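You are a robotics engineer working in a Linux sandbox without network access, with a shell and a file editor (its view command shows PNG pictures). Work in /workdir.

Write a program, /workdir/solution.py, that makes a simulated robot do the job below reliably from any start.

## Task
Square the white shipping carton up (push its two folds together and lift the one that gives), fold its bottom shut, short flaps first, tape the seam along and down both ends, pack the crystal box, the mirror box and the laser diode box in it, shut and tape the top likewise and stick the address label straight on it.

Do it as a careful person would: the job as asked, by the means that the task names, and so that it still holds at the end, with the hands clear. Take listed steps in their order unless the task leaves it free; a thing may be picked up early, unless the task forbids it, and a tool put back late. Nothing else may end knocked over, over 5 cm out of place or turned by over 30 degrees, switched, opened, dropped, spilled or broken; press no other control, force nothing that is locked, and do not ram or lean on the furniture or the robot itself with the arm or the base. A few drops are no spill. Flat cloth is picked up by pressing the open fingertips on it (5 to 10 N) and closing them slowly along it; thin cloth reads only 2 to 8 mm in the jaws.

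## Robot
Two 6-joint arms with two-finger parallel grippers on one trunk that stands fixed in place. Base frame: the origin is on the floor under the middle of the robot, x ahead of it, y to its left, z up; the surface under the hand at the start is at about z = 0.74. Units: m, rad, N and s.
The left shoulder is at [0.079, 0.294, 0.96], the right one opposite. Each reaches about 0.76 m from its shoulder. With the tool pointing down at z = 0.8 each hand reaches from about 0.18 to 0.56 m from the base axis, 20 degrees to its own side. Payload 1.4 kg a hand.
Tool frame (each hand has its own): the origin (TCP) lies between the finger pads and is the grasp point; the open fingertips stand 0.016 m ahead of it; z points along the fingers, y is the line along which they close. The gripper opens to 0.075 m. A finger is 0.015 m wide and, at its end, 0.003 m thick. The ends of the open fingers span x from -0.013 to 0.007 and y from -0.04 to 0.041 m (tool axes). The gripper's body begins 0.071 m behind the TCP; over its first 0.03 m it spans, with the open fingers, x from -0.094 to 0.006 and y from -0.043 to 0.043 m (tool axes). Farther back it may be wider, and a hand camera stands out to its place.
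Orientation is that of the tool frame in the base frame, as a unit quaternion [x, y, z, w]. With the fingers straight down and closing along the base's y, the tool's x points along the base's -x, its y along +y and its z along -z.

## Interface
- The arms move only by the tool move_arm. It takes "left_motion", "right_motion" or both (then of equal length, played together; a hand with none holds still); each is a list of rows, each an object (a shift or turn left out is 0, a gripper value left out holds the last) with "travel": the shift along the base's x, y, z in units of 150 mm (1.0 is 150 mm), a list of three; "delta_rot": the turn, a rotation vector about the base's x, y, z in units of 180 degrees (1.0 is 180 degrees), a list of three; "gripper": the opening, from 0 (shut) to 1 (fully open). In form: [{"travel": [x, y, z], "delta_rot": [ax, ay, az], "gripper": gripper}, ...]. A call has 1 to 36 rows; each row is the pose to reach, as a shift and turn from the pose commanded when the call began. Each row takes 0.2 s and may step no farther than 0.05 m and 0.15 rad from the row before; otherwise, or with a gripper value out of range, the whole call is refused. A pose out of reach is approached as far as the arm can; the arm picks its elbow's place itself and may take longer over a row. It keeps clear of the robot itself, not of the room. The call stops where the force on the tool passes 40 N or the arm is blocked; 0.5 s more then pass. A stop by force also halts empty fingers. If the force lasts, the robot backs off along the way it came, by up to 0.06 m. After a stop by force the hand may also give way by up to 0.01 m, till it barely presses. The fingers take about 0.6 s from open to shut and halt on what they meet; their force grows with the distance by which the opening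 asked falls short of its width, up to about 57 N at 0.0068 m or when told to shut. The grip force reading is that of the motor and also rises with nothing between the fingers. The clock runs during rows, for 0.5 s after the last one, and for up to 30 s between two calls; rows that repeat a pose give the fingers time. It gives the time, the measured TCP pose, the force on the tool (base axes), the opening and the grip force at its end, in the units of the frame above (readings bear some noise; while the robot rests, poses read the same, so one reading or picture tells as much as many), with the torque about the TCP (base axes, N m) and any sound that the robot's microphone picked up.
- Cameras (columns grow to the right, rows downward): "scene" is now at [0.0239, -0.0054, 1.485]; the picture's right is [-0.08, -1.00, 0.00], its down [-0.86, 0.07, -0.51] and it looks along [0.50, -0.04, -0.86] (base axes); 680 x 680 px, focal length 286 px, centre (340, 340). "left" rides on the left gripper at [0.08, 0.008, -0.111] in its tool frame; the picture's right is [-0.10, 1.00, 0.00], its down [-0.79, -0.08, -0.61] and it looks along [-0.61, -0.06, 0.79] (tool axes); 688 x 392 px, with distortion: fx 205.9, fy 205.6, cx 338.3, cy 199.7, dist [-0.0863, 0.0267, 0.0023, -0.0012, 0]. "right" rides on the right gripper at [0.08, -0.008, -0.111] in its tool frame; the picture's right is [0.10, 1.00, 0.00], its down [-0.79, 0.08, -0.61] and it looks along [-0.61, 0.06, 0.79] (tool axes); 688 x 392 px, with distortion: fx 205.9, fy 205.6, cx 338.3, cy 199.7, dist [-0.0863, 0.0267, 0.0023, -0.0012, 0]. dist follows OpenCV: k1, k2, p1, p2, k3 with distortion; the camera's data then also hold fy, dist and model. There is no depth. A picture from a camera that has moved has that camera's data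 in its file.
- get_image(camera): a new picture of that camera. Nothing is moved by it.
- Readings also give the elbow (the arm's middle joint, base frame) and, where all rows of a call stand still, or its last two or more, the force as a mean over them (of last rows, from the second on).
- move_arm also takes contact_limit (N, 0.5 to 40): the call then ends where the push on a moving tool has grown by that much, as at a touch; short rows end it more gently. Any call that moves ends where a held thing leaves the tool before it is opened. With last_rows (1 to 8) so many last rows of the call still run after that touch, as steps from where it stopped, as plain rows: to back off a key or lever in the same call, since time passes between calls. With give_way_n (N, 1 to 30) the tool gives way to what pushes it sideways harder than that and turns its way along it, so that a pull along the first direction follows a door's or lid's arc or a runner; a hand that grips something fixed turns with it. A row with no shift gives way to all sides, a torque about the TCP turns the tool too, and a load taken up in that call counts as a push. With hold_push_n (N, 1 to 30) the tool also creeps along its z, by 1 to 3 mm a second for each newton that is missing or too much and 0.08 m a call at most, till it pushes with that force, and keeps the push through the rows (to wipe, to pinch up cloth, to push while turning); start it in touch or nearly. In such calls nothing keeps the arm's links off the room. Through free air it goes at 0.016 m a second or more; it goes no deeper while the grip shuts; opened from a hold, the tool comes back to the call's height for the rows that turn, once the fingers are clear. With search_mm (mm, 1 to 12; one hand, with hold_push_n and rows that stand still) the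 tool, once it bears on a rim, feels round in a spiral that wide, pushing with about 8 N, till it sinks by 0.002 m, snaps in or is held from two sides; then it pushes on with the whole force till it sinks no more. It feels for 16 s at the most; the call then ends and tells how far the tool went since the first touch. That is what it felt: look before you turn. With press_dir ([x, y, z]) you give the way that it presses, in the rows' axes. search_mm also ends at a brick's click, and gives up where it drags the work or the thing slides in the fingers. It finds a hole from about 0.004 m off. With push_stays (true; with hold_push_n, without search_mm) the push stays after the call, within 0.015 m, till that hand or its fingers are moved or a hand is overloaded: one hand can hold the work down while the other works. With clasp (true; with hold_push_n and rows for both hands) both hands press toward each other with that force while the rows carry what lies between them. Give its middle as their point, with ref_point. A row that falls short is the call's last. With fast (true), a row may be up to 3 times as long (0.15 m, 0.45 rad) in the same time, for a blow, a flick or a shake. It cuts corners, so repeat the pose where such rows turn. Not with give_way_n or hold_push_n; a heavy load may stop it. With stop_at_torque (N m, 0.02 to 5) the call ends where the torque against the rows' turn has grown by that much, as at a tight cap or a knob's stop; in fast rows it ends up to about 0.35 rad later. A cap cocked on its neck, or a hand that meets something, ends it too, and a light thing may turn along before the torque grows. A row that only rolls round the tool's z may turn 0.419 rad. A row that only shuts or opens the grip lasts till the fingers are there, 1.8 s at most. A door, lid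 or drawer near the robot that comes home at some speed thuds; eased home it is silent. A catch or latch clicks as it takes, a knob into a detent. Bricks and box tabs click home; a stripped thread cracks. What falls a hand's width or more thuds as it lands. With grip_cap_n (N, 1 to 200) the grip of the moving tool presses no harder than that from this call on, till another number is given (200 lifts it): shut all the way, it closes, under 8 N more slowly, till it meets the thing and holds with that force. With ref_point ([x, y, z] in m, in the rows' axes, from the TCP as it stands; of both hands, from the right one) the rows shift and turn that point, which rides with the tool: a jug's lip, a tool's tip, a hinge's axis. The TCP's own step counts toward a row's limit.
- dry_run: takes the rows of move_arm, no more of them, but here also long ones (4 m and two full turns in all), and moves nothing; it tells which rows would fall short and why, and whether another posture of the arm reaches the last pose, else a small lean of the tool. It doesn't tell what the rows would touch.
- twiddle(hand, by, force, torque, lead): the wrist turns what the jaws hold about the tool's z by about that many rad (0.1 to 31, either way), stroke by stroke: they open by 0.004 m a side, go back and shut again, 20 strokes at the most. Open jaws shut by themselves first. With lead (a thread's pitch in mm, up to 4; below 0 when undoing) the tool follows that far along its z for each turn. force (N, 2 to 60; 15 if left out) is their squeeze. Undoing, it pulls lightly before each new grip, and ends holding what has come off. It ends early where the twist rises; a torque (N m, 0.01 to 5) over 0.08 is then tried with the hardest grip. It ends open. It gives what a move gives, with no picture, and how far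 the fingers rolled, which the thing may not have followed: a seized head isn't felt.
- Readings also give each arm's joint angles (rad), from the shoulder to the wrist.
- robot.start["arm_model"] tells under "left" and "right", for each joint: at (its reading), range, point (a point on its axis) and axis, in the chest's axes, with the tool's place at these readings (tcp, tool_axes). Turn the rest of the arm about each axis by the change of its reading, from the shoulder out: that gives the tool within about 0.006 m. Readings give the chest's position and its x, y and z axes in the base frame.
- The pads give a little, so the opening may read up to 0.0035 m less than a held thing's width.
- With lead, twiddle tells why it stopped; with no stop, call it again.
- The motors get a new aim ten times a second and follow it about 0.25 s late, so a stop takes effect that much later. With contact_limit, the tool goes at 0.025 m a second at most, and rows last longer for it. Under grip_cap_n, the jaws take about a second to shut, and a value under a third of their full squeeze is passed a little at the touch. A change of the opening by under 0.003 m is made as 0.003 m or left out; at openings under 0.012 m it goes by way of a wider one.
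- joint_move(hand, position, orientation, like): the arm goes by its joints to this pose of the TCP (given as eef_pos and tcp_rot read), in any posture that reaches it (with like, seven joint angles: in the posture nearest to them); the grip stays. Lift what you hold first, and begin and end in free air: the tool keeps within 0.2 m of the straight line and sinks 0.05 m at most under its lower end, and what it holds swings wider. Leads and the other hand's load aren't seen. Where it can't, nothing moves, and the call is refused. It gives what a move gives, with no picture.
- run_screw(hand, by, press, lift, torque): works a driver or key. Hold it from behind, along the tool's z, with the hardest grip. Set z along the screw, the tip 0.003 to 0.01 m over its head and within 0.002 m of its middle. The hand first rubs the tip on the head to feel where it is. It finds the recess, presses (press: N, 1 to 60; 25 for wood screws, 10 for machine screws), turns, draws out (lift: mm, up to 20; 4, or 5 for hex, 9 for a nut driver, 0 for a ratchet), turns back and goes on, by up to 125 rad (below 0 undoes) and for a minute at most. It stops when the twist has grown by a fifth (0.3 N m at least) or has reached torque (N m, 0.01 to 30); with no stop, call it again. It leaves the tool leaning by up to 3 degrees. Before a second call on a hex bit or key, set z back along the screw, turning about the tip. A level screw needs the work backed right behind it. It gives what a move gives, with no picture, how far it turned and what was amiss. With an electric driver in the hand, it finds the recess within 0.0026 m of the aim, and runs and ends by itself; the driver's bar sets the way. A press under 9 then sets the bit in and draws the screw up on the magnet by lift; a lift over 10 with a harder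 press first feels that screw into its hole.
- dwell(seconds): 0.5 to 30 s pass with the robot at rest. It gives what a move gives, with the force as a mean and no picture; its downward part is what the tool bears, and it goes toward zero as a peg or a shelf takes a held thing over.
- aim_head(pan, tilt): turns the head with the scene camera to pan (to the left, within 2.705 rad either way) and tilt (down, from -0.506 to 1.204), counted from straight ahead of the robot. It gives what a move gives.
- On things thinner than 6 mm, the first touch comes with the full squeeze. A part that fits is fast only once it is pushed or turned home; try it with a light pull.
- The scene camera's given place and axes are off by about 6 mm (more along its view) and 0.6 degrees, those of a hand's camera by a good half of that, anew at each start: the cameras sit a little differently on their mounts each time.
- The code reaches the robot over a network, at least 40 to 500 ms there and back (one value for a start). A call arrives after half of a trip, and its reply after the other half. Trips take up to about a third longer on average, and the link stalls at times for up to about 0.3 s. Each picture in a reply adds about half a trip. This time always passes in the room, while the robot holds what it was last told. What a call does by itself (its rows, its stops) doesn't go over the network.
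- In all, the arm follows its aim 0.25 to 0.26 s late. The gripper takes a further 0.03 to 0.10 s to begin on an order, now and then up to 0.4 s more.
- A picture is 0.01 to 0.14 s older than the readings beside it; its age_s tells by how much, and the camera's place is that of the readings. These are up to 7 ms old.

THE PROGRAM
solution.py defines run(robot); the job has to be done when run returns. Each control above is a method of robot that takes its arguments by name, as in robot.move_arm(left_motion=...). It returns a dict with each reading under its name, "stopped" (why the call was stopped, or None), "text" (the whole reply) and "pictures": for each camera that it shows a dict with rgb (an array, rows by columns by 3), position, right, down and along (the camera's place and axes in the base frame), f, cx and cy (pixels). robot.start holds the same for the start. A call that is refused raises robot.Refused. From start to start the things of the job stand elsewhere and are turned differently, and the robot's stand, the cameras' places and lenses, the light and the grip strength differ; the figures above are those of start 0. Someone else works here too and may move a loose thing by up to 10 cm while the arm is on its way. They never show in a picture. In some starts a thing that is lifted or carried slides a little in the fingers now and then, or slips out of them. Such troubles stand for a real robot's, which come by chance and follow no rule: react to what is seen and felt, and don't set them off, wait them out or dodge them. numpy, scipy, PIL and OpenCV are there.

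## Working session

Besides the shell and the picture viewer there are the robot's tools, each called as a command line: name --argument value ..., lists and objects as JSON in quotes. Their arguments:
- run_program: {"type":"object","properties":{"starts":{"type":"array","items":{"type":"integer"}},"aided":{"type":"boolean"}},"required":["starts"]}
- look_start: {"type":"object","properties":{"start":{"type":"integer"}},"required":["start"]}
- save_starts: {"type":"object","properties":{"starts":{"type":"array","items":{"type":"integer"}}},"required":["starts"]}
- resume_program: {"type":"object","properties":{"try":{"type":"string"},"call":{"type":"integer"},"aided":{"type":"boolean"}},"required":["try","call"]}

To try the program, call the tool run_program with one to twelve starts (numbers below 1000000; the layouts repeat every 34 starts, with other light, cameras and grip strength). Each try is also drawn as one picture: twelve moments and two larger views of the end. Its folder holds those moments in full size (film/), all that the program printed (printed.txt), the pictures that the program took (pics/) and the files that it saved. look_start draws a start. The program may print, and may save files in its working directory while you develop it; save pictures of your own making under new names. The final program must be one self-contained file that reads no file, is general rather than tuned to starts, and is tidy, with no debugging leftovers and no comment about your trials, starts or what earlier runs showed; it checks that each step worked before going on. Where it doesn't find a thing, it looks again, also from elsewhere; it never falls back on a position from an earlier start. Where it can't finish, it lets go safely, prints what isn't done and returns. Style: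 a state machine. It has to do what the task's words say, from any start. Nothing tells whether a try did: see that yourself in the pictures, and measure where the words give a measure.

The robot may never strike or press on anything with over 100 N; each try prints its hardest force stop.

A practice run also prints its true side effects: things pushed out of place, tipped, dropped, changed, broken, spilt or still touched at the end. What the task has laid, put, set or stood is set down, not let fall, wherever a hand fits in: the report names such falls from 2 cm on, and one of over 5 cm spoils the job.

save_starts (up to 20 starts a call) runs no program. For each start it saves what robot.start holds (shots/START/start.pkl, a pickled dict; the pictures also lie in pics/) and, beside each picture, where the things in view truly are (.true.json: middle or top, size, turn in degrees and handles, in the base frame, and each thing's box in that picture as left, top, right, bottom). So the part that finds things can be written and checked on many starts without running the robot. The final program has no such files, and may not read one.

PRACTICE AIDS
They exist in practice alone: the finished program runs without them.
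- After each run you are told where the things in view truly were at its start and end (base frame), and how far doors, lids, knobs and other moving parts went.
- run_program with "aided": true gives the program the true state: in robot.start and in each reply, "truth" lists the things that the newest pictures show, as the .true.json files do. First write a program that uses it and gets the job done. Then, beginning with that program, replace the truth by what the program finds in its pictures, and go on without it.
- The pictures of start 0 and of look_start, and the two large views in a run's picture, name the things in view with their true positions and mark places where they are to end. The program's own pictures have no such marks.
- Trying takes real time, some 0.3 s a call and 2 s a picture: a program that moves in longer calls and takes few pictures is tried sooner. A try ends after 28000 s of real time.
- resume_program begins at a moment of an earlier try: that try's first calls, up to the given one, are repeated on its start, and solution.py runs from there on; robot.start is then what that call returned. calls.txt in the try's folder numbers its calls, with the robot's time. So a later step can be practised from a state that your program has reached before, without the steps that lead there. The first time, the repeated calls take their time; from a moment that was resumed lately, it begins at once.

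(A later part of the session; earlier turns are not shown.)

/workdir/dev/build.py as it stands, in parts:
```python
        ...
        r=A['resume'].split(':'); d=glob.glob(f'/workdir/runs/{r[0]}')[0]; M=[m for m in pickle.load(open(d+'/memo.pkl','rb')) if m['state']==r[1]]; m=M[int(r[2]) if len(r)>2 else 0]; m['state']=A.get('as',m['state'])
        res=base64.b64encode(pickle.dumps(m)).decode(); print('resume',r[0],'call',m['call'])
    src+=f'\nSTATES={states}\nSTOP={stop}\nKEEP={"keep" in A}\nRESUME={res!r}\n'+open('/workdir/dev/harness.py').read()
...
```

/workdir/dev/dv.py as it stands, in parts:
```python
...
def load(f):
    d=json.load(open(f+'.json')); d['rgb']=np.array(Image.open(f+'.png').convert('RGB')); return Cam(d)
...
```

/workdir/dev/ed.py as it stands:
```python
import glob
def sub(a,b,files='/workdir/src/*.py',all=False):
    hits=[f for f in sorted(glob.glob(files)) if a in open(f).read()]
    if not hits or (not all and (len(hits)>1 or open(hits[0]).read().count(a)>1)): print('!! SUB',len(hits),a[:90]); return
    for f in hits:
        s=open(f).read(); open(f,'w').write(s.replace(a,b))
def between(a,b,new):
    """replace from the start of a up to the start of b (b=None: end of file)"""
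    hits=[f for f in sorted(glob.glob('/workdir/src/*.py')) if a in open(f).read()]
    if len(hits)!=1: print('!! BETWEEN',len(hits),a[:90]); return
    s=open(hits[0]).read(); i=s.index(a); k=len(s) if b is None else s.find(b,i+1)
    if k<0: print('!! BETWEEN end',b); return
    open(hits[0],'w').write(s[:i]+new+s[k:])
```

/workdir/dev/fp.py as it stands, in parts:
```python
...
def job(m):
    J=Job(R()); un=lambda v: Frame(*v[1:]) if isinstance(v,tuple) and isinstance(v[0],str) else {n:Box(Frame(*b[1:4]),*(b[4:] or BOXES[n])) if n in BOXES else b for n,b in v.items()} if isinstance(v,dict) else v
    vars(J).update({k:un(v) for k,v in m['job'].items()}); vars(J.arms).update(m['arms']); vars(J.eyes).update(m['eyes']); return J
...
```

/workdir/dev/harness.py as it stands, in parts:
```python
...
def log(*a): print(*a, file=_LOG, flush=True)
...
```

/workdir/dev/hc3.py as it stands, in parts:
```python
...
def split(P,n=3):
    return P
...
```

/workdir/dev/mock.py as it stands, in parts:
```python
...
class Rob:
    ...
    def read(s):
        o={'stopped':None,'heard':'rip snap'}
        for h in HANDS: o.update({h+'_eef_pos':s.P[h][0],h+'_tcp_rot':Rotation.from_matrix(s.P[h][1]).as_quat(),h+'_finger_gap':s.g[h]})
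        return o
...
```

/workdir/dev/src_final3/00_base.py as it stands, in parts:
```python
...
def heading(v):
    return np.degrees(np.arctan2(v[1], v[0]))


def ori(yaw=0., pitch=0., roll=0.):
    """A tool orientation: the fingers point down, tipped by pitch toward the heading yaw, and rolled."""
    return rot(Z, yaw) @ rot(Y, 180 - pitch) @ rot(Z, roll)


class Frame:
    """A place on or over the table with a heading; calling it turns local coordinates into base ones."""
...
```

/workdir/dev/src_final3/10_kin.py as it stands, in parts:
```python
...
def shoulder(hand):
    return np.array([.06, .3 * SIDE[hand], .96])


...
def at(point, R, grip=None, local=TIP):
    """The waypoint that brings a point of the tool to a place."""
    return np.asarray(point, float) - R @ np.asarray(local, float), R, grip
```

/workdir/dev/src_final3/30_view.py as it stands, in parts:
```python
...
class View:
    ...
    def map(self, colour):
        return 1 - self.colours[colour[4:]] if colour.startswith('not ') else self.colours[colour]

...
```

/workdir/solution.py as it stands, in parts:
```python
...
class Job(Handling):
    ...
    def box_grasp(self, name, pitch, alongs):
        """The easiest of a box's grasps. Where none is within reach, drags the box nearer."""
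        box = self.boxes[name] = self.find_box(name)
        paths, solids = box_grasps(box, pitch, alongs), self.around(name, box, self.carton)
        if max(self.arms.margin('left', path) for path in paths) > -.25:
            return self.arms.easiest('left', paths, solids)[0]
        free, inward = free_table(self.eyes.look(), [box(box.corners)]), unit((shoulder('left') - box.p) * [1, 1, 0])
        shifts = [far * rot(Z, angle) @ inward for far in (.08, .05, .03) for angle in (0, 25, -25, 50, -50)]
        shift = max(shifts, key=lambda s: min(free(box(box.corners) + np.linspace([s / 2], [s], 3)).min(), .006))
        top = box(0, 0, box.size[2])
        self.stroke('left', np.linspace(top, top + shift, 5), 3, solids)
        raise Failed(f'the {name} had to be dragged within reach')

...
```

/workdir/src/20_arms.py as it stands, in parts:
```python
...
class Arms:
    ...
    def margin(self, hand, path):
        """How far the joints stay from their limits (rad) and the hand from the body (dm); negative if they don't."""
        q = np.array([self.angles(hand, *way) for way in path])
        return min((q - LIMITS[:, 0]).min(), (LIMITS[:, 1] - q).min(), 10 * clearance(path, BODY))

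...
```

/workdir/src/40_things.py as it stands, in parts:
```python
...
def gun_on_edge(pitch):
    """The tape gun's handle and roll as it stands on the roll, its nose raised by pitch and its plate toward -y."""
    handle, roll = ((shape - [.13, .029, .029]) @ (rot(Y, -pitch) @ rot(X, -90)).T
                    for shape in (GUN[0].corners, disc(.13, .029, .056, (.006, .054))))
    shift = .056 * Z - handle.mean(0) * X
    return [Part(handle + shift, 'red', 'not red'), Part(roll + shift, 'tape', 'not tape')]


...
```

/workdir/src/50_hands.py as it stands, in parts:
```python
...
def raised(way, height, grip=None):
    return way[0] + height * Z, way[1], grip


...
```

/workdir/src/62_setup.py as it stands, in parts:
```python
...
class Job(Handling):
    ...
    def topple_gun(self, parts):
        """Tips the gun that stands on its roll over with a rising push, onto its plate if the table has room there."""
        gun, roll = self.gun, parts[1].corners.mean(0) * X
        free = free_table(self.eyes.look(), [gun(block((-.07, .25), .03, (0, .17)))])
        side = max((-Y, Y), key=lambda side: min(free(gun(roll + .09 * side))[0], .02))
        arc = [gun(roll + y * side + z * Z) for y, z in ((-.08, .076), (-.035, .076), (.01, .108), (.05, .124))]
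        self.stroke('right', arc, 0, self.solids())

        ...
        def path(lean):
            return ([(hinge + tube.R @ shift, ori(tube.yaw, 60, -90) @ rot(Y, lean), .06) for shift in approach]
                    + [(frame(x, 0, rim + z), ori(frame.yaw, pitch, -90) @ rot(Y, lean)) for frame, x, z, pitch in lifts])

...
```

resume_program --try "181_start238" --call 296

```text
start 238: the program ran to its end; ended at 579 s after 4 calls; force stops 0; side effects: none; picture: runs/183_start238/film.png
truly, at the start (base frame, m): white shipping carton middle [0.437, -0.125, 0.742], turned -103.0 degrees; crystal box middle [0.468, 0.185, 0.757], turned 37.0 degrees; white shipping carton inside top [0.394, -0.115, 0.818], turned -103.0 degrees; mirror box middle [0.447, 0.085, 0.757], turned 26.0 degrees; laser diode box middle [0.326, 0.143, 0.755], turned 22.0 degrees; address label middle [0.585, 0.142, 0.815], turned -89.0 degrees; white shipping carton front bottom flap middle [0.35, -0.105, 0.742], turned to 0.0 degrees (shut 90.0, open 0.0); white shipping carton left bottom flap middle [0.362, -0.071, 0.748], turned to 0.0 degrees (shut 90.0, open 0.0); white shipping carton back bottom flap middle [0.316, -0.251, 0.751], turned to 0.0 degrees (shut 90.0, open 0.0); white shipping carton left wall middle [0.445, -0.091, 0.748], turned to 2.0 degrees (shut 90.0, open 0.0); label feeder middle [0.611, 0.143, 0.777], turned -89.0 degrees; white shipping carton back wall middle [0.403, -0.271, 0.751], turned to 178.0 degrees (shut 90.0, open 0.0); white shipping carton left top flap middle [0.528, -0.11, 0.748], turned to 0.0 degrees (shut 90.0, open 0.0); white shipping carton front top flap middle [0.524, -0.145, 0.742], turned to 0.0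 degrees (shut 90.0, open 0.0); white shipping carton back top flap middle [0.49, -0.291, 0.751], turned to 0.0 degrees (shut 90.0, open 0.0)
truly, at the end (base frame, m): white shipping carton middle [0.335, -0.057, 0.866], turned -89.0 degrees; crystal box middle [0.468, 0.185, 0.757], turned 37.0 degrees; white shipping carton inside top [0.412, -0.056, 0.911], turned -89.0 degrees; mirror box middle [0.392, 0.293, 0.757], turned -25.0 degrees; laser diode box middle [0.35, 0.153, 0.755], turned 89.0 degrees; address label middle [0.585, 0.142, 0.815], turned -89.0 degrees; white shipping carton left wall middle [0.411, 0.056, 0.866], turned to 89.9 degrees (shut 90.0, open 0.0); white shipping carton left bottom flap middle [0.411, 0.018, 0.915], turned to 87.1 degrees (shut 90.0, open 0.0); white shipping carton front bottom flap middle [0.365, -0.057, 0.941], turned to 51.9 degrees (shut 90.0, open 0.0); white shipping carton right wall middle [0.413, -0.168, 0.866], turned to 89.9 degrees (shut 90.0, open 0.0); white shipping carton right bottom flap middle [0.413, -0.13, 0.915], turned to 87.1 degrees (shut 90.0, open 0.0); white shipping carton back bottom flap middle [0.459, -0.056, 0.941], turned to 51.9 degrees (shut 90.0, open 0.0); white shipping carton right top flap middle [0.413, -0.169, 0.782], turned to -0.9 degrees (shut 90.0, open 0.0); white shipping carton front top flap middle [0.335, -0.057, 0.778], turned to 0.6 degrees (shut 90.0, open 0.0)
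truly, parts that move: white shipping carton front bottom flap turns from 90 (shut) to 0 (open) degrees: 0 at the start, 0 to 51.9 on the way, 51.9 at the end; white shipping carton left bottom flap turns from 90 (shut) to 0 (open) degrees: 0 at the start, 0 to 87.1 on the way, 87.1 at the end; white shipping carton back bottom flap turns from 90 (shut) to 0 (open) degrees: 0 at the start, 0 to 51.9 on the way, 51.9 at the end; white shipping carton left wall turns from 90 (shut) to 0 (open) degrees: 2 at the start, 2 to 89.9 on the way, 89.9 at the end; white shipping carton back wall turns from 90 (shut) to 0 (open) degrees: 178 at the start, 90.1 to 178 on the way, 90.1 at the end; white shipping carton left top flap turns from 90 (shut) to 0 (open) degrees: 0 at the start, 0 to 0 on the way, 0 at the end; white shipping carton front top flap turns from 90 (shut) to 0 (open) degrees: 0 at the start, 0 to 0.6 on the way, 0.6 at the end; white shipping carton back top flap turns from 90 (shut) to 0 (open) degrees: 0 at the start, 0 to 0 on the way, 0 at the end
tape: the right hand cannot reach there
```

```bash
cd /workdir; grep find_gun runs/183_start238/log.txt | cut -c1-80; python3 - <<'E'
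import sys; sys.path.insert(0,'/workdir/dev')
from fp import *
import re
J=job(pickle.load(open('runs/181_start238/memo.pkl','rb'))[-1])
g=Frame(*map(float,re.findall(r"\('\(([^)]*)\)",open('runs/183_start238/log.txt').read())[-1].split(','))); roll=gun_on_edge(22)[1].corners.mean(0)*X
for side in (-Y,Y):
    arc=[g(roll+y*side+z*Z) for y,z in ((-.08,.076),(-.035,.076),(.01,.108),(.05,.124))]; o=heading(arc[0]-shoulder('right'))
    print([round(np.linalg.norm((a-shoulder('right'))[:2]),3) for a in arc],[round(max(J.arms.margin('right',[raised(at(arc[0],R),.07)]+[at(p,R) for p in arc]) for R in [ori(o+y,pitch) for y in (0,45,90)]),2) for pitch in (42,55,65,75)])
E
```

```text
  ? find_gun ('(0.687,-0.656,45.7)', True) 0.94 
  ? find_gun ('(0.687,-0.657,45.7)', True) 0.94 
[np.float64(0.69), np.float64(0.731), np.float64(0.772), np.float64(0.809)] [np.float64(-1.57), np.float64(-1.05), np.float64(-0.72), np.float64(-0.47)]
[np.float64(0.837), np.float64(0.795), np.float64(0.754), np.float64(0.717)] [np.float64(-1.88), np.float64(-1.36), np.float64(-1.02), np.float64(-0.76)]
```

```bash
cd /workdir; python3 - <<'E'
import sys; sys.path.insert(0,'dev')
from ed import *
sub("""        side = max((-Y, Y), key=lambda side: min(free(gun(roll + .09 * side))[0], .02))
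""","""
        def room(side):
            landing = gun(roll + .1 * side)
            return min(free(landing)[0], .66 - np.linalg.norm((landing - shoulder('right'))[:2]), .02)

        side = max((-Y, Y), key=room)
""")
s=open('dev/build.py').read()
s=s.replace("        res=base64","        e=m['eyes']\n        if 'white' in e: e['shades']=dict.fromkeys(e['mount'],(e.pop('white'),e.pop('wood')))\n        res=base64")
open('dev/build.py','w').write(s)
import pickle
print([(m['state'],m['call']) for m in pickle.load(open('runs/150_start166/memo.pkl','rb'))][6:16])
E
python3 dev/build.py resume=zz136_start67:return_gun stop=stick_label,top
```

```text
[('square_up', 79), ('check_square', 97), ('stand_up', 99), ('check_standing', 112), ('fold_short_flaps', 113), ('fold_long_flaps', 135), ('tape', 185), ('check_tape', 211), ('tape', 216), ('check_tape', 229)]
resume zz136_start67 call 808
```

resume_program --try "136_start67" --call 808

```text
refused: try: one of 174_start239, 174_start240, 175_start238, 175_start237, 176_start237, 177_start237, 178_start238, 179_start203, 180_start203, 181_start238, 182_start238, 183_start238
```

```bash
cd /workdir; python3 dev/build.py resume=175_start238:tape stop=check_tape,bottom; sed -i 's/side = max((-Y, Y), key=room)/side = Y/' solution.py
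```

```text
resume 175_start238 call 224
```

resume_program --try "182_start238" --call 234

```text
start 238: the program ran to its end; ended at 596 s after 76 calls; force stops 0; side effects: none; picture: runs/184_start238/film.png
truly, at the start (base frame, m): white shipping carton middle [0.437, -0.125, 0.742], turned -103.0 degrees; crystal box middle [0.468, 0.185, 0.757], turned 37.0 degrees; white shipping carton inside top [0.394, -0.115, 0.818], turned -103.0 degrees; mirror box middle [0.447, 0.085, 0.757], turned 26.0 degrees; laser diode box middle [0.326, 0.143, 0.755], turned 22.0 degrees; address label middle [0.585, 0.142, 0.815], turned -89.0 degrees; white shipping carton front bottom flap middle [0.35, -0.105, 0.742], turned to 0.0 degrees (shut 90.0, open 0.0); white shipping carton left bottom flap middle [0.362, -0.071, 0.748], turned to 0.0 degrees (shut 90.0, open 0.0); white shipping carton back bottom flap middle [0.316, -0.251, 0.751], turned to 0.0 degrees (shut 90.0, open 0.0); white shipping carton left wall middle [0.445, -0.091, 0.748], turned to 2.0 degrees (shut 90.0, open 0.0); label feeder middle [0.611, 0.143, 0.777], turned -89.0 degrees; white shipping carton back wall middle [0.403, -0.271, 0.751], turned to 178.0 degrees (shut 90.0, open 0.0); white shipping carton left top flap middle [0.528, -0.11, 0.748], turned to 0.0 degrees (shut 90.0, open 0.0); white shipping carton front top flap middle [0.524, -0.145, 0.742], turned to 0.0 degrees (shut 90.0, open 0.0); white shipping carton back top flap middle [0.49, -0.291, 0.751], turned to 0.0 degrees (shut 90.0, open 0.0)
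truly, at the end (base frame, m): white shipping carton middle [0.335, -0.051, 0.866], turned -89.0 degrees; crystal box middle [0.468, 0.185, 0.757], turned 37.0 degrees; white shipping carton inside top [0.411, -0.05, 0.911], turned -89.0 degrees; mirror box middle [0.392, 0.293, 0.757], turned -25.0 degrees; laser diode box middle [0.35, 0.153, 0.755], turned 89.0 degrees; address label middle [0.585, 0.142, 0.815], turned -89.0 degrees; red tape gun middle [0.438, -0.413, 0.789], turned 108.0 degrees; white shipping carton left wall middle [0.411, 0.062, 0.866], turned to 89.9 degrees (shut 90.0, open 0.0); white shipping carton left bottom flap middle [0.411, 0.023, 0.915], turned to 87.1 degrees (shut 90.0, open 0.0); white shipping carton front bottom flap middle [0.365, -0.051, 0.941], turned to 52.0 degrees (shut 90.0, open 0.0); white shipping carton right wall middle [0.413, -0.162, 0.866], turned to 89.9 degrees (shut 90.0, open 0.0); white shipping carton right bottom flap middle [0.412, -0.124, 0.915], turned to 87.1 degrees (shut 90.0, open 0.0); white shipping carton front top flap middle [0.335, -0.051, 0.778], turned to 0.1 degrees (shut 90.0, open 0.0); white shipping carton back bottom flap middle [0.458, -0.05, 0.941], turned to 52.0 degrees (shut 90.0, open 0.0); white shipping carton right top flap middle [0.412, -0.162, 0.782], turned to 0.4 degrees (shut 90.0, open 0.0)
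truly, parts that move: white shipping carton front bottom flap turns from 90 (shut) to 0 (open) degrees: 0 at the start, 0 to 90.3 on the way, 52 at the end; white shipping carton left bottom flap turns from 90 (shut) to 0 (open) degrees: 0 at the start, 0 to 90 on the way, 87.1 at the end; white shipping carton back bottom flap turns from 90 (shut) to 0 (open) degrees: 0 at the start, 0 to 90.3 on the way, 52 at the end; white shipping carton left wall turns from 90 (shut) to 0 (open) degrees: 2 at the start, 2 to 89.9 on the way, 89.9 at the end; white shipping carton back wall turns from 90 (shut) to 0 (open) degrees: 178 at the start, 90.1 to 178 on the way, 90.1 at the end; white shipping carton left top flap turns from 90 (shut) to 0 (open) degrees: 0 at the start, 0 to 0 on the way, 0 at the end; white shipping carton front top flap turns from 90 (shut) to 0 (open) degrees: 0 at the start, -3.8 to 0.6 on the way, 0.1 at the end; white shipping carton back top flap turns from 90 (shut) to 0 (open) degrees: 0 at the start, 0 to 0 on the way, 0 at the end
tape: the arm was stopped (stopped in row 27 (right hand): the held thing left the tool; the commanded pose is now the measured one)
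```

```bash
cd /workdir; sed 's/|.*//; s/T(0.*//' runs/184_start238/log.txt | grep -v "home:\|views:\|ODD\|STOP" | cut -c1-118 | head -75
```

```text
== tape bottom call 224 t 445 
  ? find_gun ('(0.529,-0.583,109.9)', False) 0.6 
  ? find_gun ('(0.529,-0.583,109.9)', False) 0.6 
  ? find_gun ('(0.529,-0.583,109.9)', False) 0.6 
  ? find_gun ('(0.529,-0.583,109.9)', False) 0.6 
  ? find_gun ('(0.529,-0.583,109.9)', False) 0.6 
  235 [465] stroke:946<topple_gun:1288 r e[-3,1,3] a0 F[1,0,-1] g0 m33   
  236 [467] stroke:947<topple_gun:1288 r e[-2,-1,5] a1 F[1,0,-2] g0 m44   
  237 [470] stroke:948<topple_gun:1288 r e[0,1,-1] a0 F[0,0,0] g0 m53   
  238 [472] stroke:949<topple_gun:1288 r e[-2,2,-4] a1 F[0,0,1] g0 m36   
  ? find_gun ('(0.447,-0.644,143.0)', False) 0.62 
  ? find_gun ('(0.447,-0.644,143.0)', False) 0.62 
  ? find_gun ('(0.447,-0.644,143.0)', False) 0.62 
  ? find_gun ('(0.447,-0.644,143.0)', False) 0.62 
  ? find_gun ('(0.447,-0.644,143.0)', False) 0.62 
  250 [491] take:925<turn_gun_over:1301 r e[-3,-1,4] a0 F[1,0,-1] g75 m28   
  251 [492] take:926<turn_gun_over:1301 r e[-2,-2,5] a1 F[1,0,-2] g75 m38   
  ? refine (0.446,-0.650,141.2) 
  253 [495] take:931<turn_gun_over:1301 r e[-2,-1,4] a0 F[1,0,-2] g52 m43   
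  254 [498] take:934<turn_gun_over:1301 r e[-2,0,2] a0 F[1,0,-1] g22 m43   
  255 [500] turn_gun_over:1302<find_gun:1246 r e[-12,6,-18] a4 F[0,0,4] g22 m36   
  256 [505] turn_gun_over:1303<find_gun:1246 r e[-5,1,-15] a1 F[0,0,5] g22 m-2   
  258 [514] turn_gun_over:1305<find_gun:1246 r e[-7,-1,5] a1 F[1,0,-5] g23 m51   
  259 [516] let_go:958<turn_gun_over:1306 r e[-2,-2,4] a1 F[1,0,-4] g44 m51   
  260 [517] let_go:959<turn_gun_over:1306 r e[-2,1,-2] a0 F[0,0,1] g44 m42   
  ? find_gun ('(0.350,-0.435,287.2)', True) 0.94 
  ? find_gun ('(0.351,-0.435,287.1)', True) 0.98 
  264 [522] take:925<take_gun:1320 r e[-2,0,4] a1 F[0,0,-2] g75 m35   
  265 [523] take:926<take_gun:1320 r e[-1,-1,4] a1 F[1,0,-3] g75 m46   
  ? refine (0.353,-0.442,287.1) 
  267 [526] take:931<take_gun:1320 r e[-1,0,3] a0 F[1,0,-3] g52 m55   
  268 [527] take:934<take_gun:1320 r e[0,0,3] a1 F[0,0,-2] g22 m55   
  269 [529] lay_gun:1328<park_gun:1342 r e[-2,-3,-4] a1 F[0,-1,6] g22 m55   
  270 [531] lay_gun:1331<park_gun:1342 r e[-6,-2,0] a1 F[0,-1,3] g22 m34   
  271 [534] lay_gun:1334<park_gun:1342 r e[-5,-2,6] a2 F[1,0,-4] g22 m34   
  272 [535] let_go:958<lay_gun:1335 r e[-4,0,2] a1 F[1,0,-1] g44 m34   
  273 [537] let_go:959<lay_gun:1335 r e[-2,2,-2] a0 F[0,0,1] g44 m28   
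  ? find_gun ('(0.394,-0.459,250.1)', True) 0.96 
  ? find_carton 0.175 loose False ('(0.412,-0.055,0.5)', 90.0) 
  277 [545] shut_flaps:1663<tape:1718 l e[-7,14,-18] a5 F[0,-1,3] g0 m43 r e[-1,-3,2] a1 F[0,1,-1] g0 m5   
  278 [546] shut_flaps:1664<tape:1718 l e[-6,12,-15] a5 F[0,-1,3] g0 m49 r e[-5,-1,-9] a2 F[0,-1,2] g0 m18   
  279 [551] bend:1556<shut_flaps:1665 l e[-13,13,-2] a6 F[1,-3,-10] g0 m47 r e[1,-6,2] a2 F[0,1,-8] g0 m40   
  280 [552] shut_flaps:1667<tape:1718 l e[1,5,-1] a3 F[0,-1,-7] g0 m52 LAG51   
  281 [555] shut_flaps:1668<tape:1718 l e[2,8,-4] a4 F[0,-1,-9] g40 m43 LAG55   
  282 [557] shut_flaps:1669<tape:1718 r e[-3,-1,2] a1 F[0,0,-1] g0 m2   
  ? find_gun ('(0.394,-0.459,250.0)', True) 0.98 
  285 [567] take:925<take_gun:1320 r e[-3,1,2] a1 F[0,-1,-1] g75 m22   
  286 [568] take:926<take_gun:1320 r e[0,0,3] a1 F[0,-1,-1] g75 m32   
  ? refine (0.394,-0.463,249.5) 
  288 [571] take:931<take_gun:1320 r e[-1,0,4] a1 F[0,-1,-1] g52 m41   
  289 [572] take:934<take_gun:1320 r e[0,0,4] a0 F[0,-1,-1] g22 m41   
  ? find_carton 0.175 shut False ('(0.413,-0.055,0.5)', 90.0) 
  291 [574] tape:1723 r e[-6,-3,1] a2 F[0,0,5] g22 m41   
  292 [581] tape:1725 r e[0,0,0] a0 F[0,0,0] g0 m51 thud stopped in row 27 (right hand): the held thing left the tool;
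!! tape Failed('the arm was stopped (stopped in row 27 (right hand): the held thing left the tool; the commanded pose 
  293 [582] ease_off:969<recover:1932 r e[0,0,0] a0 F[0,0,0] g0 m51   
  294 [583] ease_off:972<recover:1932 r e[0,0,0] a0 F[0,0,0] g12 m51   
  295 [585] ease_off:974<recover:1932 r e[0,1,-1] a0 F[0,0,0] g12 m28   
  297 [589] ease_off:969<recover:1932 l e[0,1,0] a0 F[0,0,0] g40 m44   
  298 [590] ease_off:972<recover:1932 l e[0,1,0] a1 F[0,0,0] g52 m44   
  299 [592] ease_off:974<recover:1932 l e[-9,12,-19] a5 F[0,-1,3] g52 m37   
== check_tape bottom call 300 t 596 
END  {'left': [-0.6, 1.5, -0.6, 5.1, 3.6, 1.3, 19.9, -6.2, 1.0], 'right': [-0.2, -1.7, 1.0, -2.5, 0.7, 0.2, -6.3, -2.0
```

```bash
cd /workdir; tail -1 runs/184_start238/calls.txt; python3 dev/build.py resume=184_start238:check_tape as=tape stop=check_tape,bottom
```

```text
310 596.0 s move_arm
resume 184_start238 call 300
```

resume_program --try "184_start238" --call 310

```text
start 238: the program ran to its end; ended at 627 s after 15 calls; force stops 0; side effects: none; picture: runs/185_start238/film.png
truly, at the start (base frame, m): white shipping carton middle [0.437, -0.125, 0.742], turned -103.0 degrees; crystal box middle [0.468, 0.185, 0.757], turned 37.0 degrees; white shipping carton inside top [0.394, -0.115, 0.818], turned -103.0 degrees; mirror box middle [0.447, 0.085, 0.757], turned 26.0 degrees; laser diode box middle [0.326, 0.143, 0.755], turned 22.0 degrees; address label middle [0.585, 0.142, 0.815], turned -89.0 degrees; white shipping carton front bottom flap middle [0.35, -0.105, 0.742], turned to 0.0 degrees (shut 90.0, open 0.0); white shipping carton left bottom flap middle [0.362, -0.071, 0.748], turned to 0.0 degrees (shut 90.0, open 0.0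); white shipping carton back bottom flap middle [0.316, -0.251, 0.751], turned to 0.0 degrees (shut 90.0, open 0.0); white shipping carton left wall middle [0.445, -0.091, 0.748], turned to 2.0 degrees (shut 90.0, open 0.0); label feeder middle [0.611, 0.143, 0.777], turned -89.0 degrees; white shipping carton back wall middle [0.403, -0.271, 0.751], turned to 178.0 degrees (shut 90.0, open 0.0); white shipping carton left top flap middle [0.528, -0.11, 0.748], turned to 0.0 degrees (shut 90.0, open 0.0); white shipping carton front top flap middle [0.524, -0.145, 0.742], turned to 0.0 degrees (shut 90.0, open 0.0); white shipping carton back top flap middle [0.49, -0.291, 0.751], turned to 0.0 degrees (shut 90.0, open 0.0)
truly, at the end (base frame, m): white shipping carton middle [0.341, -0.041, 0.866], turned -70.0 degrees; crystal box middle [0.468, 0.185, 0.757], turned 37.0 degrees; white shipping carton inside top [0.413, -0.015, 0.911], turned -70.0 degrees; mirror box middle [0.392, 0.293, 0.757], turned -25.0 degrees; laser diode box middle [0.35, 0.153, 0.755], turned 89.0 degrees; address label middle [0.585, 0.142, 0.815], turned -89.0 degrees; red tape gun middle [0.31, -0.487, 0.767], turned 109.0 degrees; white shipping carton left wall middle [0.376, 0.09, 0.866], turned to 89.9 degrees (shut 90.0, open 0.0); white shipping carton left bottom flap middle [0.389, 0.055, 0.915], turned to 87.1 degrees (shut 90.0, open 0.0); white shipping carton front bottom flap middle [0.369, -0.031, 0.941], turned to 51.5 degrees (shut 90.0, open 0.0); white shipping carton back bottom flap middle [0.458, 0.001, 0.941], turned to 51.5 degrees (shut 90.0, open 0.0); white shipping carton back wall middle [0.486, 0.011, 0.866], turned to 90.1 degrees (shut 90.0, open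 0.0); white shipping carton front top flap middle [0.342, -0.04, 0.778], turned to 1.4 degrees (shut 90.0, open 0.0)
truly, parts that move: white shipping carton front bottom flap turns from 90 (shut) to 0 (open) degrees: 0 at the start, 0 to 90.3 on the way, 51.5 at the end; white shipping carton left bottom flap turns from 90 (shut) to 0 (open) degrees: 0 at the start, 0 to 90 on the way, 87.1 at the end; white shipping carton back bottom flap turns from 90 (shut) to 0 (open) degrees: 0 at the start, 0 to 90.3 on the way, 51.5 at the end; white shipping carton left wall turns from 90 (shut) to 0 (open) degrees: 2 at the start, 2 to 90 on the way, 89.9 at the end; white shipping carton back wall turns from 90 (shut) to 0 (open) degrees: 178 at the start, 90 to 178 on the way, 90.1 at the end; white shipping carton left top flap turns from 90 (shut) to 0 (open) degrees: 0 at the start, 0 to 0 on the way, 0 at the end; white shipping carton front top flap turns from 90 (shut) to 0 (open) degrees: 0 at the start, -3 to 1.5 on the way, 1.4 at the end; white shipping carton back top flap turns from 90 (shut) to 0 (open) degrees: 0 at the start, 0 to 0 on the way, 0 at the end
tape: the tape gun is not to be seen
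ease_off: the arm was stopped (stopped in row 6 (left hand): the arm was blocked; the commanded pose is now the measured one)
```

```bash
cd /workdir; sed 's/|.*//; s/T(0.*//' runs/185_start238/log.txt | grep -v "ODD\|STOP" | cut -c1-118 | head -30; cat > /tmp/v.py <<'E'
import cv2,glob,sys,numpy as np
a=sorted(glob.glob(f'/workdir/runs/{sys.argv[1]}/pics/*.png'),key=lambda p:int(p.split('/')[-1].split('_')[0]))[:5]; print([p.split('/')[-1][:-4] for p in a])
ims=[cv2.imread(p) for p in a]
ims=[i[120:512,250:680] if i.shape[0]>400 else i[:,130:560] for i in ims]
cv2.imwrite('/tmp/t.png',np.hstack(ims))
E
python3 /tmp/v.py 185_start238
```

```text
== tape bottom call 300 t 596 
  ? find_gun ('None', False) 0.45 
  302 [602] views:911<look_for_gun:1231 r e[35,151,24] a12 F[3,-27,-11] g22 m9 LAG154   
  305 [604] home:904<views:913 r e[30,134,15] a6 F[-2,-23,-1] g22 m9 LAG135   
  ? find_gun ('None', False) 0.45 
  ? find_gun ('None', False) 0.45 
  306 [610] views:911<look_for_gun:1231 r e[-2,8,-5] a6 F[0,-2,4] g22 m9   
  309 [613] home:904<views:913 r e[12,18,-3] a10 F[-3,-3,3] g22 m9   
  ? find_gun ('None', False) 0.45 
  ? find_gun ('None', False) 0.45 
!! tape Failed('the tape gun is not to be seen')
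  310 [618] ease_off:969<recover:1932 r e[0,0,0] a0 F[0,0,0] g22 m9   
  311 [620] ease_off:972<recover:1932 r e[-41,-18,1] a16 F[7,4,-1] g34 m9   
  312 [622] ease_off:974<recover:1932 r e[-47,-14,-3] a26 F[8,7,4] g34 m-21 LAG47   
  313 [624] home:904<recover:1932 r e[-43,-18,4] a16 F[8,5,1] g34 m9 LAG47   
  314 [626] ease_off:969<recover:1932 l e[0,0,0] a0 F[0,0,0] g52 m15  stopped in row 6 (left hand): the arm was blocke
  315 [627] home:904<recover:1932 l e[0,1,-1] a1 F[0,0,1] g52 m14   
== check_tape bottom call 315 t 627 
END  {'left': [-0.6, 1.5, -0.6, 5.1, 3.6, 1.3, 19.9, -6.2, 1.0], 'right': [-0.2, -1.7, 1.0, -2.5, 0.7, 0.2, -6.3, -2.0
['360_scene', '362_scene', '363_right', '366_scene', '367_right']
```

View /tmp/t.png

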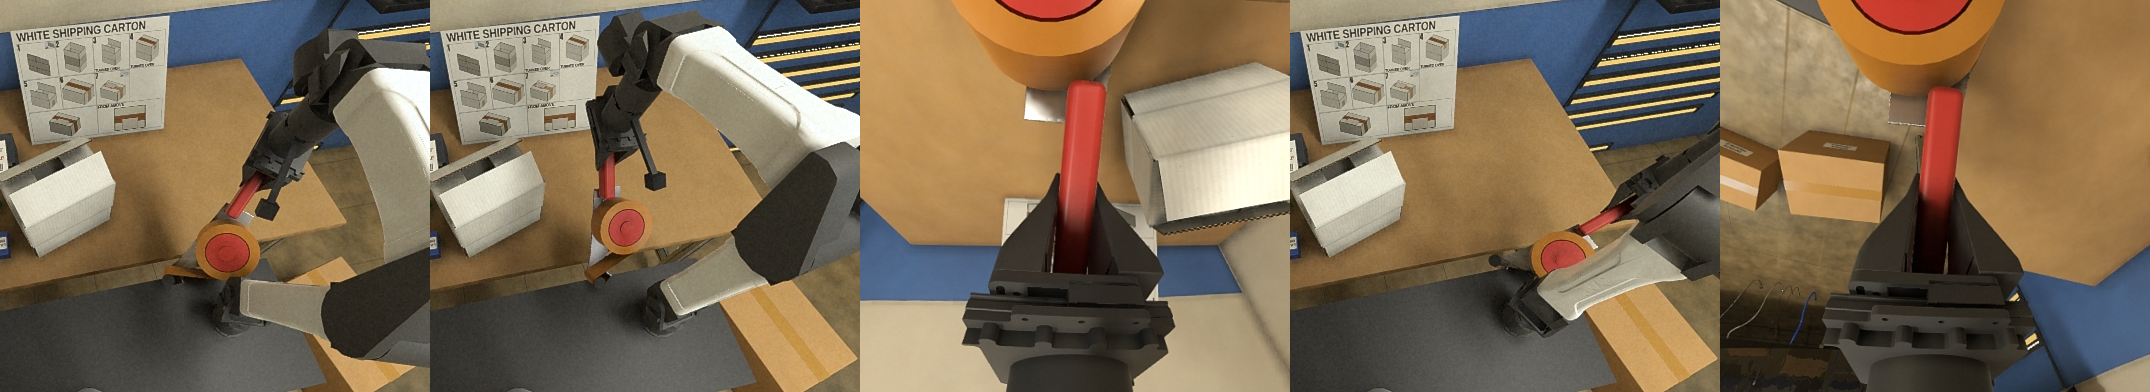

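```bash
cd /workdir; python3 dev/build.py resume=zz237:pack stop=fold_short_flaps,top; sed -i "s/if max(self.arms.margin('left', path) for path in paths) > -.25:/if box.p[0] < .65:/" solution.py; grep -c "box.p\[0\] < .65" solution.py
```

```text
resume zz237 call 530
1
```

resume_program --try "177_start237" --call 546

```text
start 237: the program ran to its end; ended at 1230 s after 86 calls; force stops 0; side effects: none; picture: runs/186_start237/film.png
truly, at the start (base frame, m): crystal box middle [0.469, -0.038, 0.757], turned -64.0 degrees; white shipping carton inside top [0.355, -0.165, 0.818], turned -160.0 degrees; mirror box middle [0.407, 0.016, 0.757], turned 141.0 degrees; laser diode box middle [0.551, 0.163, 0.755], turned 34.0 degrees; address label middle [0.615, -0.052, 0.815], turned -114.0 degrees; white shipping carton left wall middle [0.404, -0.195, 0.748], turned to 2.0 degrees (shut 90.0, open 0.0); white shipping carton front bottom flap middle [0.34, -0.123, 0.742], turned to 0.0 degrees (shut 90.0, open 0.0); white shipping carton left bottom flap middle [0.374, -0.115, 0.748], turned to 0.0 degrees (shut 90.0, open 0.0); white shipping carton back wall middle [0.23, -0.258, 0.751], turned to 178.0 degrees (shut 90.0, open 0.0); white shipping carton left top flap middle [0.433, -0.274, 0.748], turned to 0.0 degrees (shut 90.0, open 0.0); white shipping carton front top flap middle [0.401, -0.29, 0.742], turned to 0.0 degrees (shut 90.0, open 0.0); white shipping carton back bottom flap middle [0.199, -0.175, 0.751], turned to 0.0 degrees (shut 90.0, open 0.0); white shipping carton back top flap middle [0.261, -0.342, 0.751], turned to 0.0 degrees (shut 90.0, open 0.0); white shipping carton right bottom flap middle [0.168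, -0.191, 0.744], turned to -0.0 degrees (shut 90.0, open 0.0); red tape gun middle [0.175, -0.482, 0.769], turned -16.0 degrees; label feeder middle [0.639, -0.063, 0.777], turned -114.0 degrees
truly, at the end (base frame, m): white shipping carton middle [0.308, -0.07, 0.792], turned 91.0 degrees; crystal box middle [0.42, -0.028, 0.765], turned -171.0 degrees; mirror box middle [0.383, -0.133, 0.765], turned 91.0 degrees; laser diode box middle [0.368, -0.056, 0.761], turned 3.0 degrees; address label middle [0.615, -0.052, 0.815], turned -114.0 degrees; red tape gun middle [0.228, -0.548, 0.769], turned -130.0 degrees; white shipping carton right top flap middle [0.384, 0.043, 0.877], turned to -1.5 degrees (shut 90.0, open 0.0); white shipping carton right wall middle [0.384, 0.042, 0.792], turned to 89.8 degrees (shut 90.0, open 0.0); white shipping carton left top flap middle [0.386, -0.181, 0.877], turned to 0.0 degrees (shut 90.0, open 0.0); leaflet middle [0.54, -0.514, 0.873], turned -135.0 degrees; white shipping carton front top flap middle [0.307, -0.07, 0.881], turned to -0.6 degrees (shut 90.0, open 0.0); white shipping carton left wall middle [0.386, -0.181, 0.792], turned to 89.8 degrees (shut 90.0, open 0.0); white shipping carton right bottom flap middle [0.384, 0.004, 0.746], turned to 89.9 degrees (shut 90.0, open 0.0); white shipping carton back top flap middle [0.46, -0.069, 0.881], turned to 1.7 degrees (shut 90.0, open 0.0)
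truly, parts that move: white shipping carton left wall turns from 90 (shut) to 0 (open) degrees: 2 at the start, 2 to 89.8 on the way, 89.8 at the end; white shipping carton front bottom flap turns from 90 (shut) to 0 (open) degrees: 0 at the start, 0 to 90.2 on the way, 90.2 at the end; white shipping carton left bottom flap turns from 90 (shut) to 0 (open) degrees: 0 at the start, 0 to 89.9 on the way, 89.9 at the end; white shipping carton back wall turns from 90 (shut) to 0 (open) degrees: 178 at the start, 90.2 to 178 on the way, 90.2 at the end; white shipping carton left top flap turns from 90 (shut) to 0 (open) degrees: 0 at the start, 0 to 0.1 on the way, 0 at the end; white shipping carton front top flap turns from 90 (shut) to 0 (open) degrees: 0 at the start, -0.6 to 0 on the way, -0.6 at the end; white shipping carton back bottom flap turns from 90 (shut) to 0 (open) degrees: 0 at the start, 0 to 90.2 on the way, 90.2 at the end; white shipping carton back top flap turns from 90 (shut) to 0 (open) degrees: 0 at the start, 0 to 1.7 on the way, 1.7 at the end
pack: the crystal box had to be dragged within reach
```

```bash
cd /workdir; python3 dev/build.py final; python3 dev/unused.py; awk 'length>120' solution.py; cp solution.py dev/final_4.py; rm -rf dev/src_final4; cp -r src dev/src_final4; wc -l solution.py; grep -n "open(\|truth\|log(" solution.py; diff dev/final_3.py solution.py | grep '^>' | sed -n '10,50p'
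```

```text
unused run
undefined set()
1992 solution.py
440:        pale = np.log(b / r / (wb / wr)) / np.log(wr / wb)
441:        tint = np.log(g / r) - (1 - np.clip(pale, -1, 1)) * np.log(wg / wr)
836:    shades = np.log(cv2.GaussianBlur(view.rgb, (0, 0), 1.2) + 8)
> PLAIN_SIGHT = .78
> def find_gun(view, best):
>     """The tape gun, where it shows better than in the best sighting so far; else that one.
> 
>     A sighting holds the handle's middle with x toward the head, the parts that show, and the share of their outline.
>     """
>             if share > best[2]:
>                 best = frame, parts, share
>         if best[2] > PLAIN_SIGHT:
>     def views(self, hand):
>         """Pictures, for as long as more are asked for: the scene, then with the hand out of its way, and its own."""
>         yield self.eyes.look()
>             self.arms.move(by_joints=True, hold=1, **{hand: [way]})
>             views = self.eyes.look(), self.eyes.look(hand)
>             self.home(hand)
>             yield from views
> 
>     def search(self, what, find, hand):
>         for found in filter(None, map(find, self.views(hand))):
>             return found
>         raise Failed(f'the {what} is not to be seen')
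>         arms.failed_grasps[hand].append(grasp)
>         arms.carrying, arms.failed_grasps[hand] = True, []
>     def stroke(self, hand, points, force, solids):
>         """Brings the shut fingertips down at the first point and draws them through the others, pressing down."""
>         arms, outward, along = self.arms, heading(points[0] - shoulder(hand)), unit(points[-1] - points[0])
>         holds = [ori(outward - SIDE[hand] * yaw, pitch) for pitch in (15, 25, 35, 42, 55) for yaw in (0, 45, 90)]
>         paths = [[raised(at(points[0], R), .07, 0.)] + [at(point, R) for point in points] for R in holds]
>         path = arms.easiest(hand, paths, solids)
>         arms.move(by_joints=True, **{hand: path[:1]})
>         arms.move(.015, **{hand: [raised(path[1], .01), pushing(hand, path[1], -force * Z)]})
>         arms.move(.012, hold=1, **{hand: [pushing(hand, way, force * (along / 2 - Z)) for way in path[2:]]})
>         arms.shift(.02, **{hand: [.02 * Z, .08 * Z]})
>         self.home(hand)
> 
> def box_grasps(box, pitch, alongs):
>     """Grasps across a box, each with its way up: at these distances behind its middle, and tipped by about pitch."""
>     length, width, height = box.size
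>     leans = sorted(product(range(-2, 3), repeat=2), key=lambda lean: np.hypot(lean[0], 1.5 * lean[1]))
>     alongs = np.clip(alongs, .015 - length / 2, length / 2 - .015)
>     turns = [box.R @ rot(Z, angle) for angle in range(0, 360, 90 if length == width else 180)]
```

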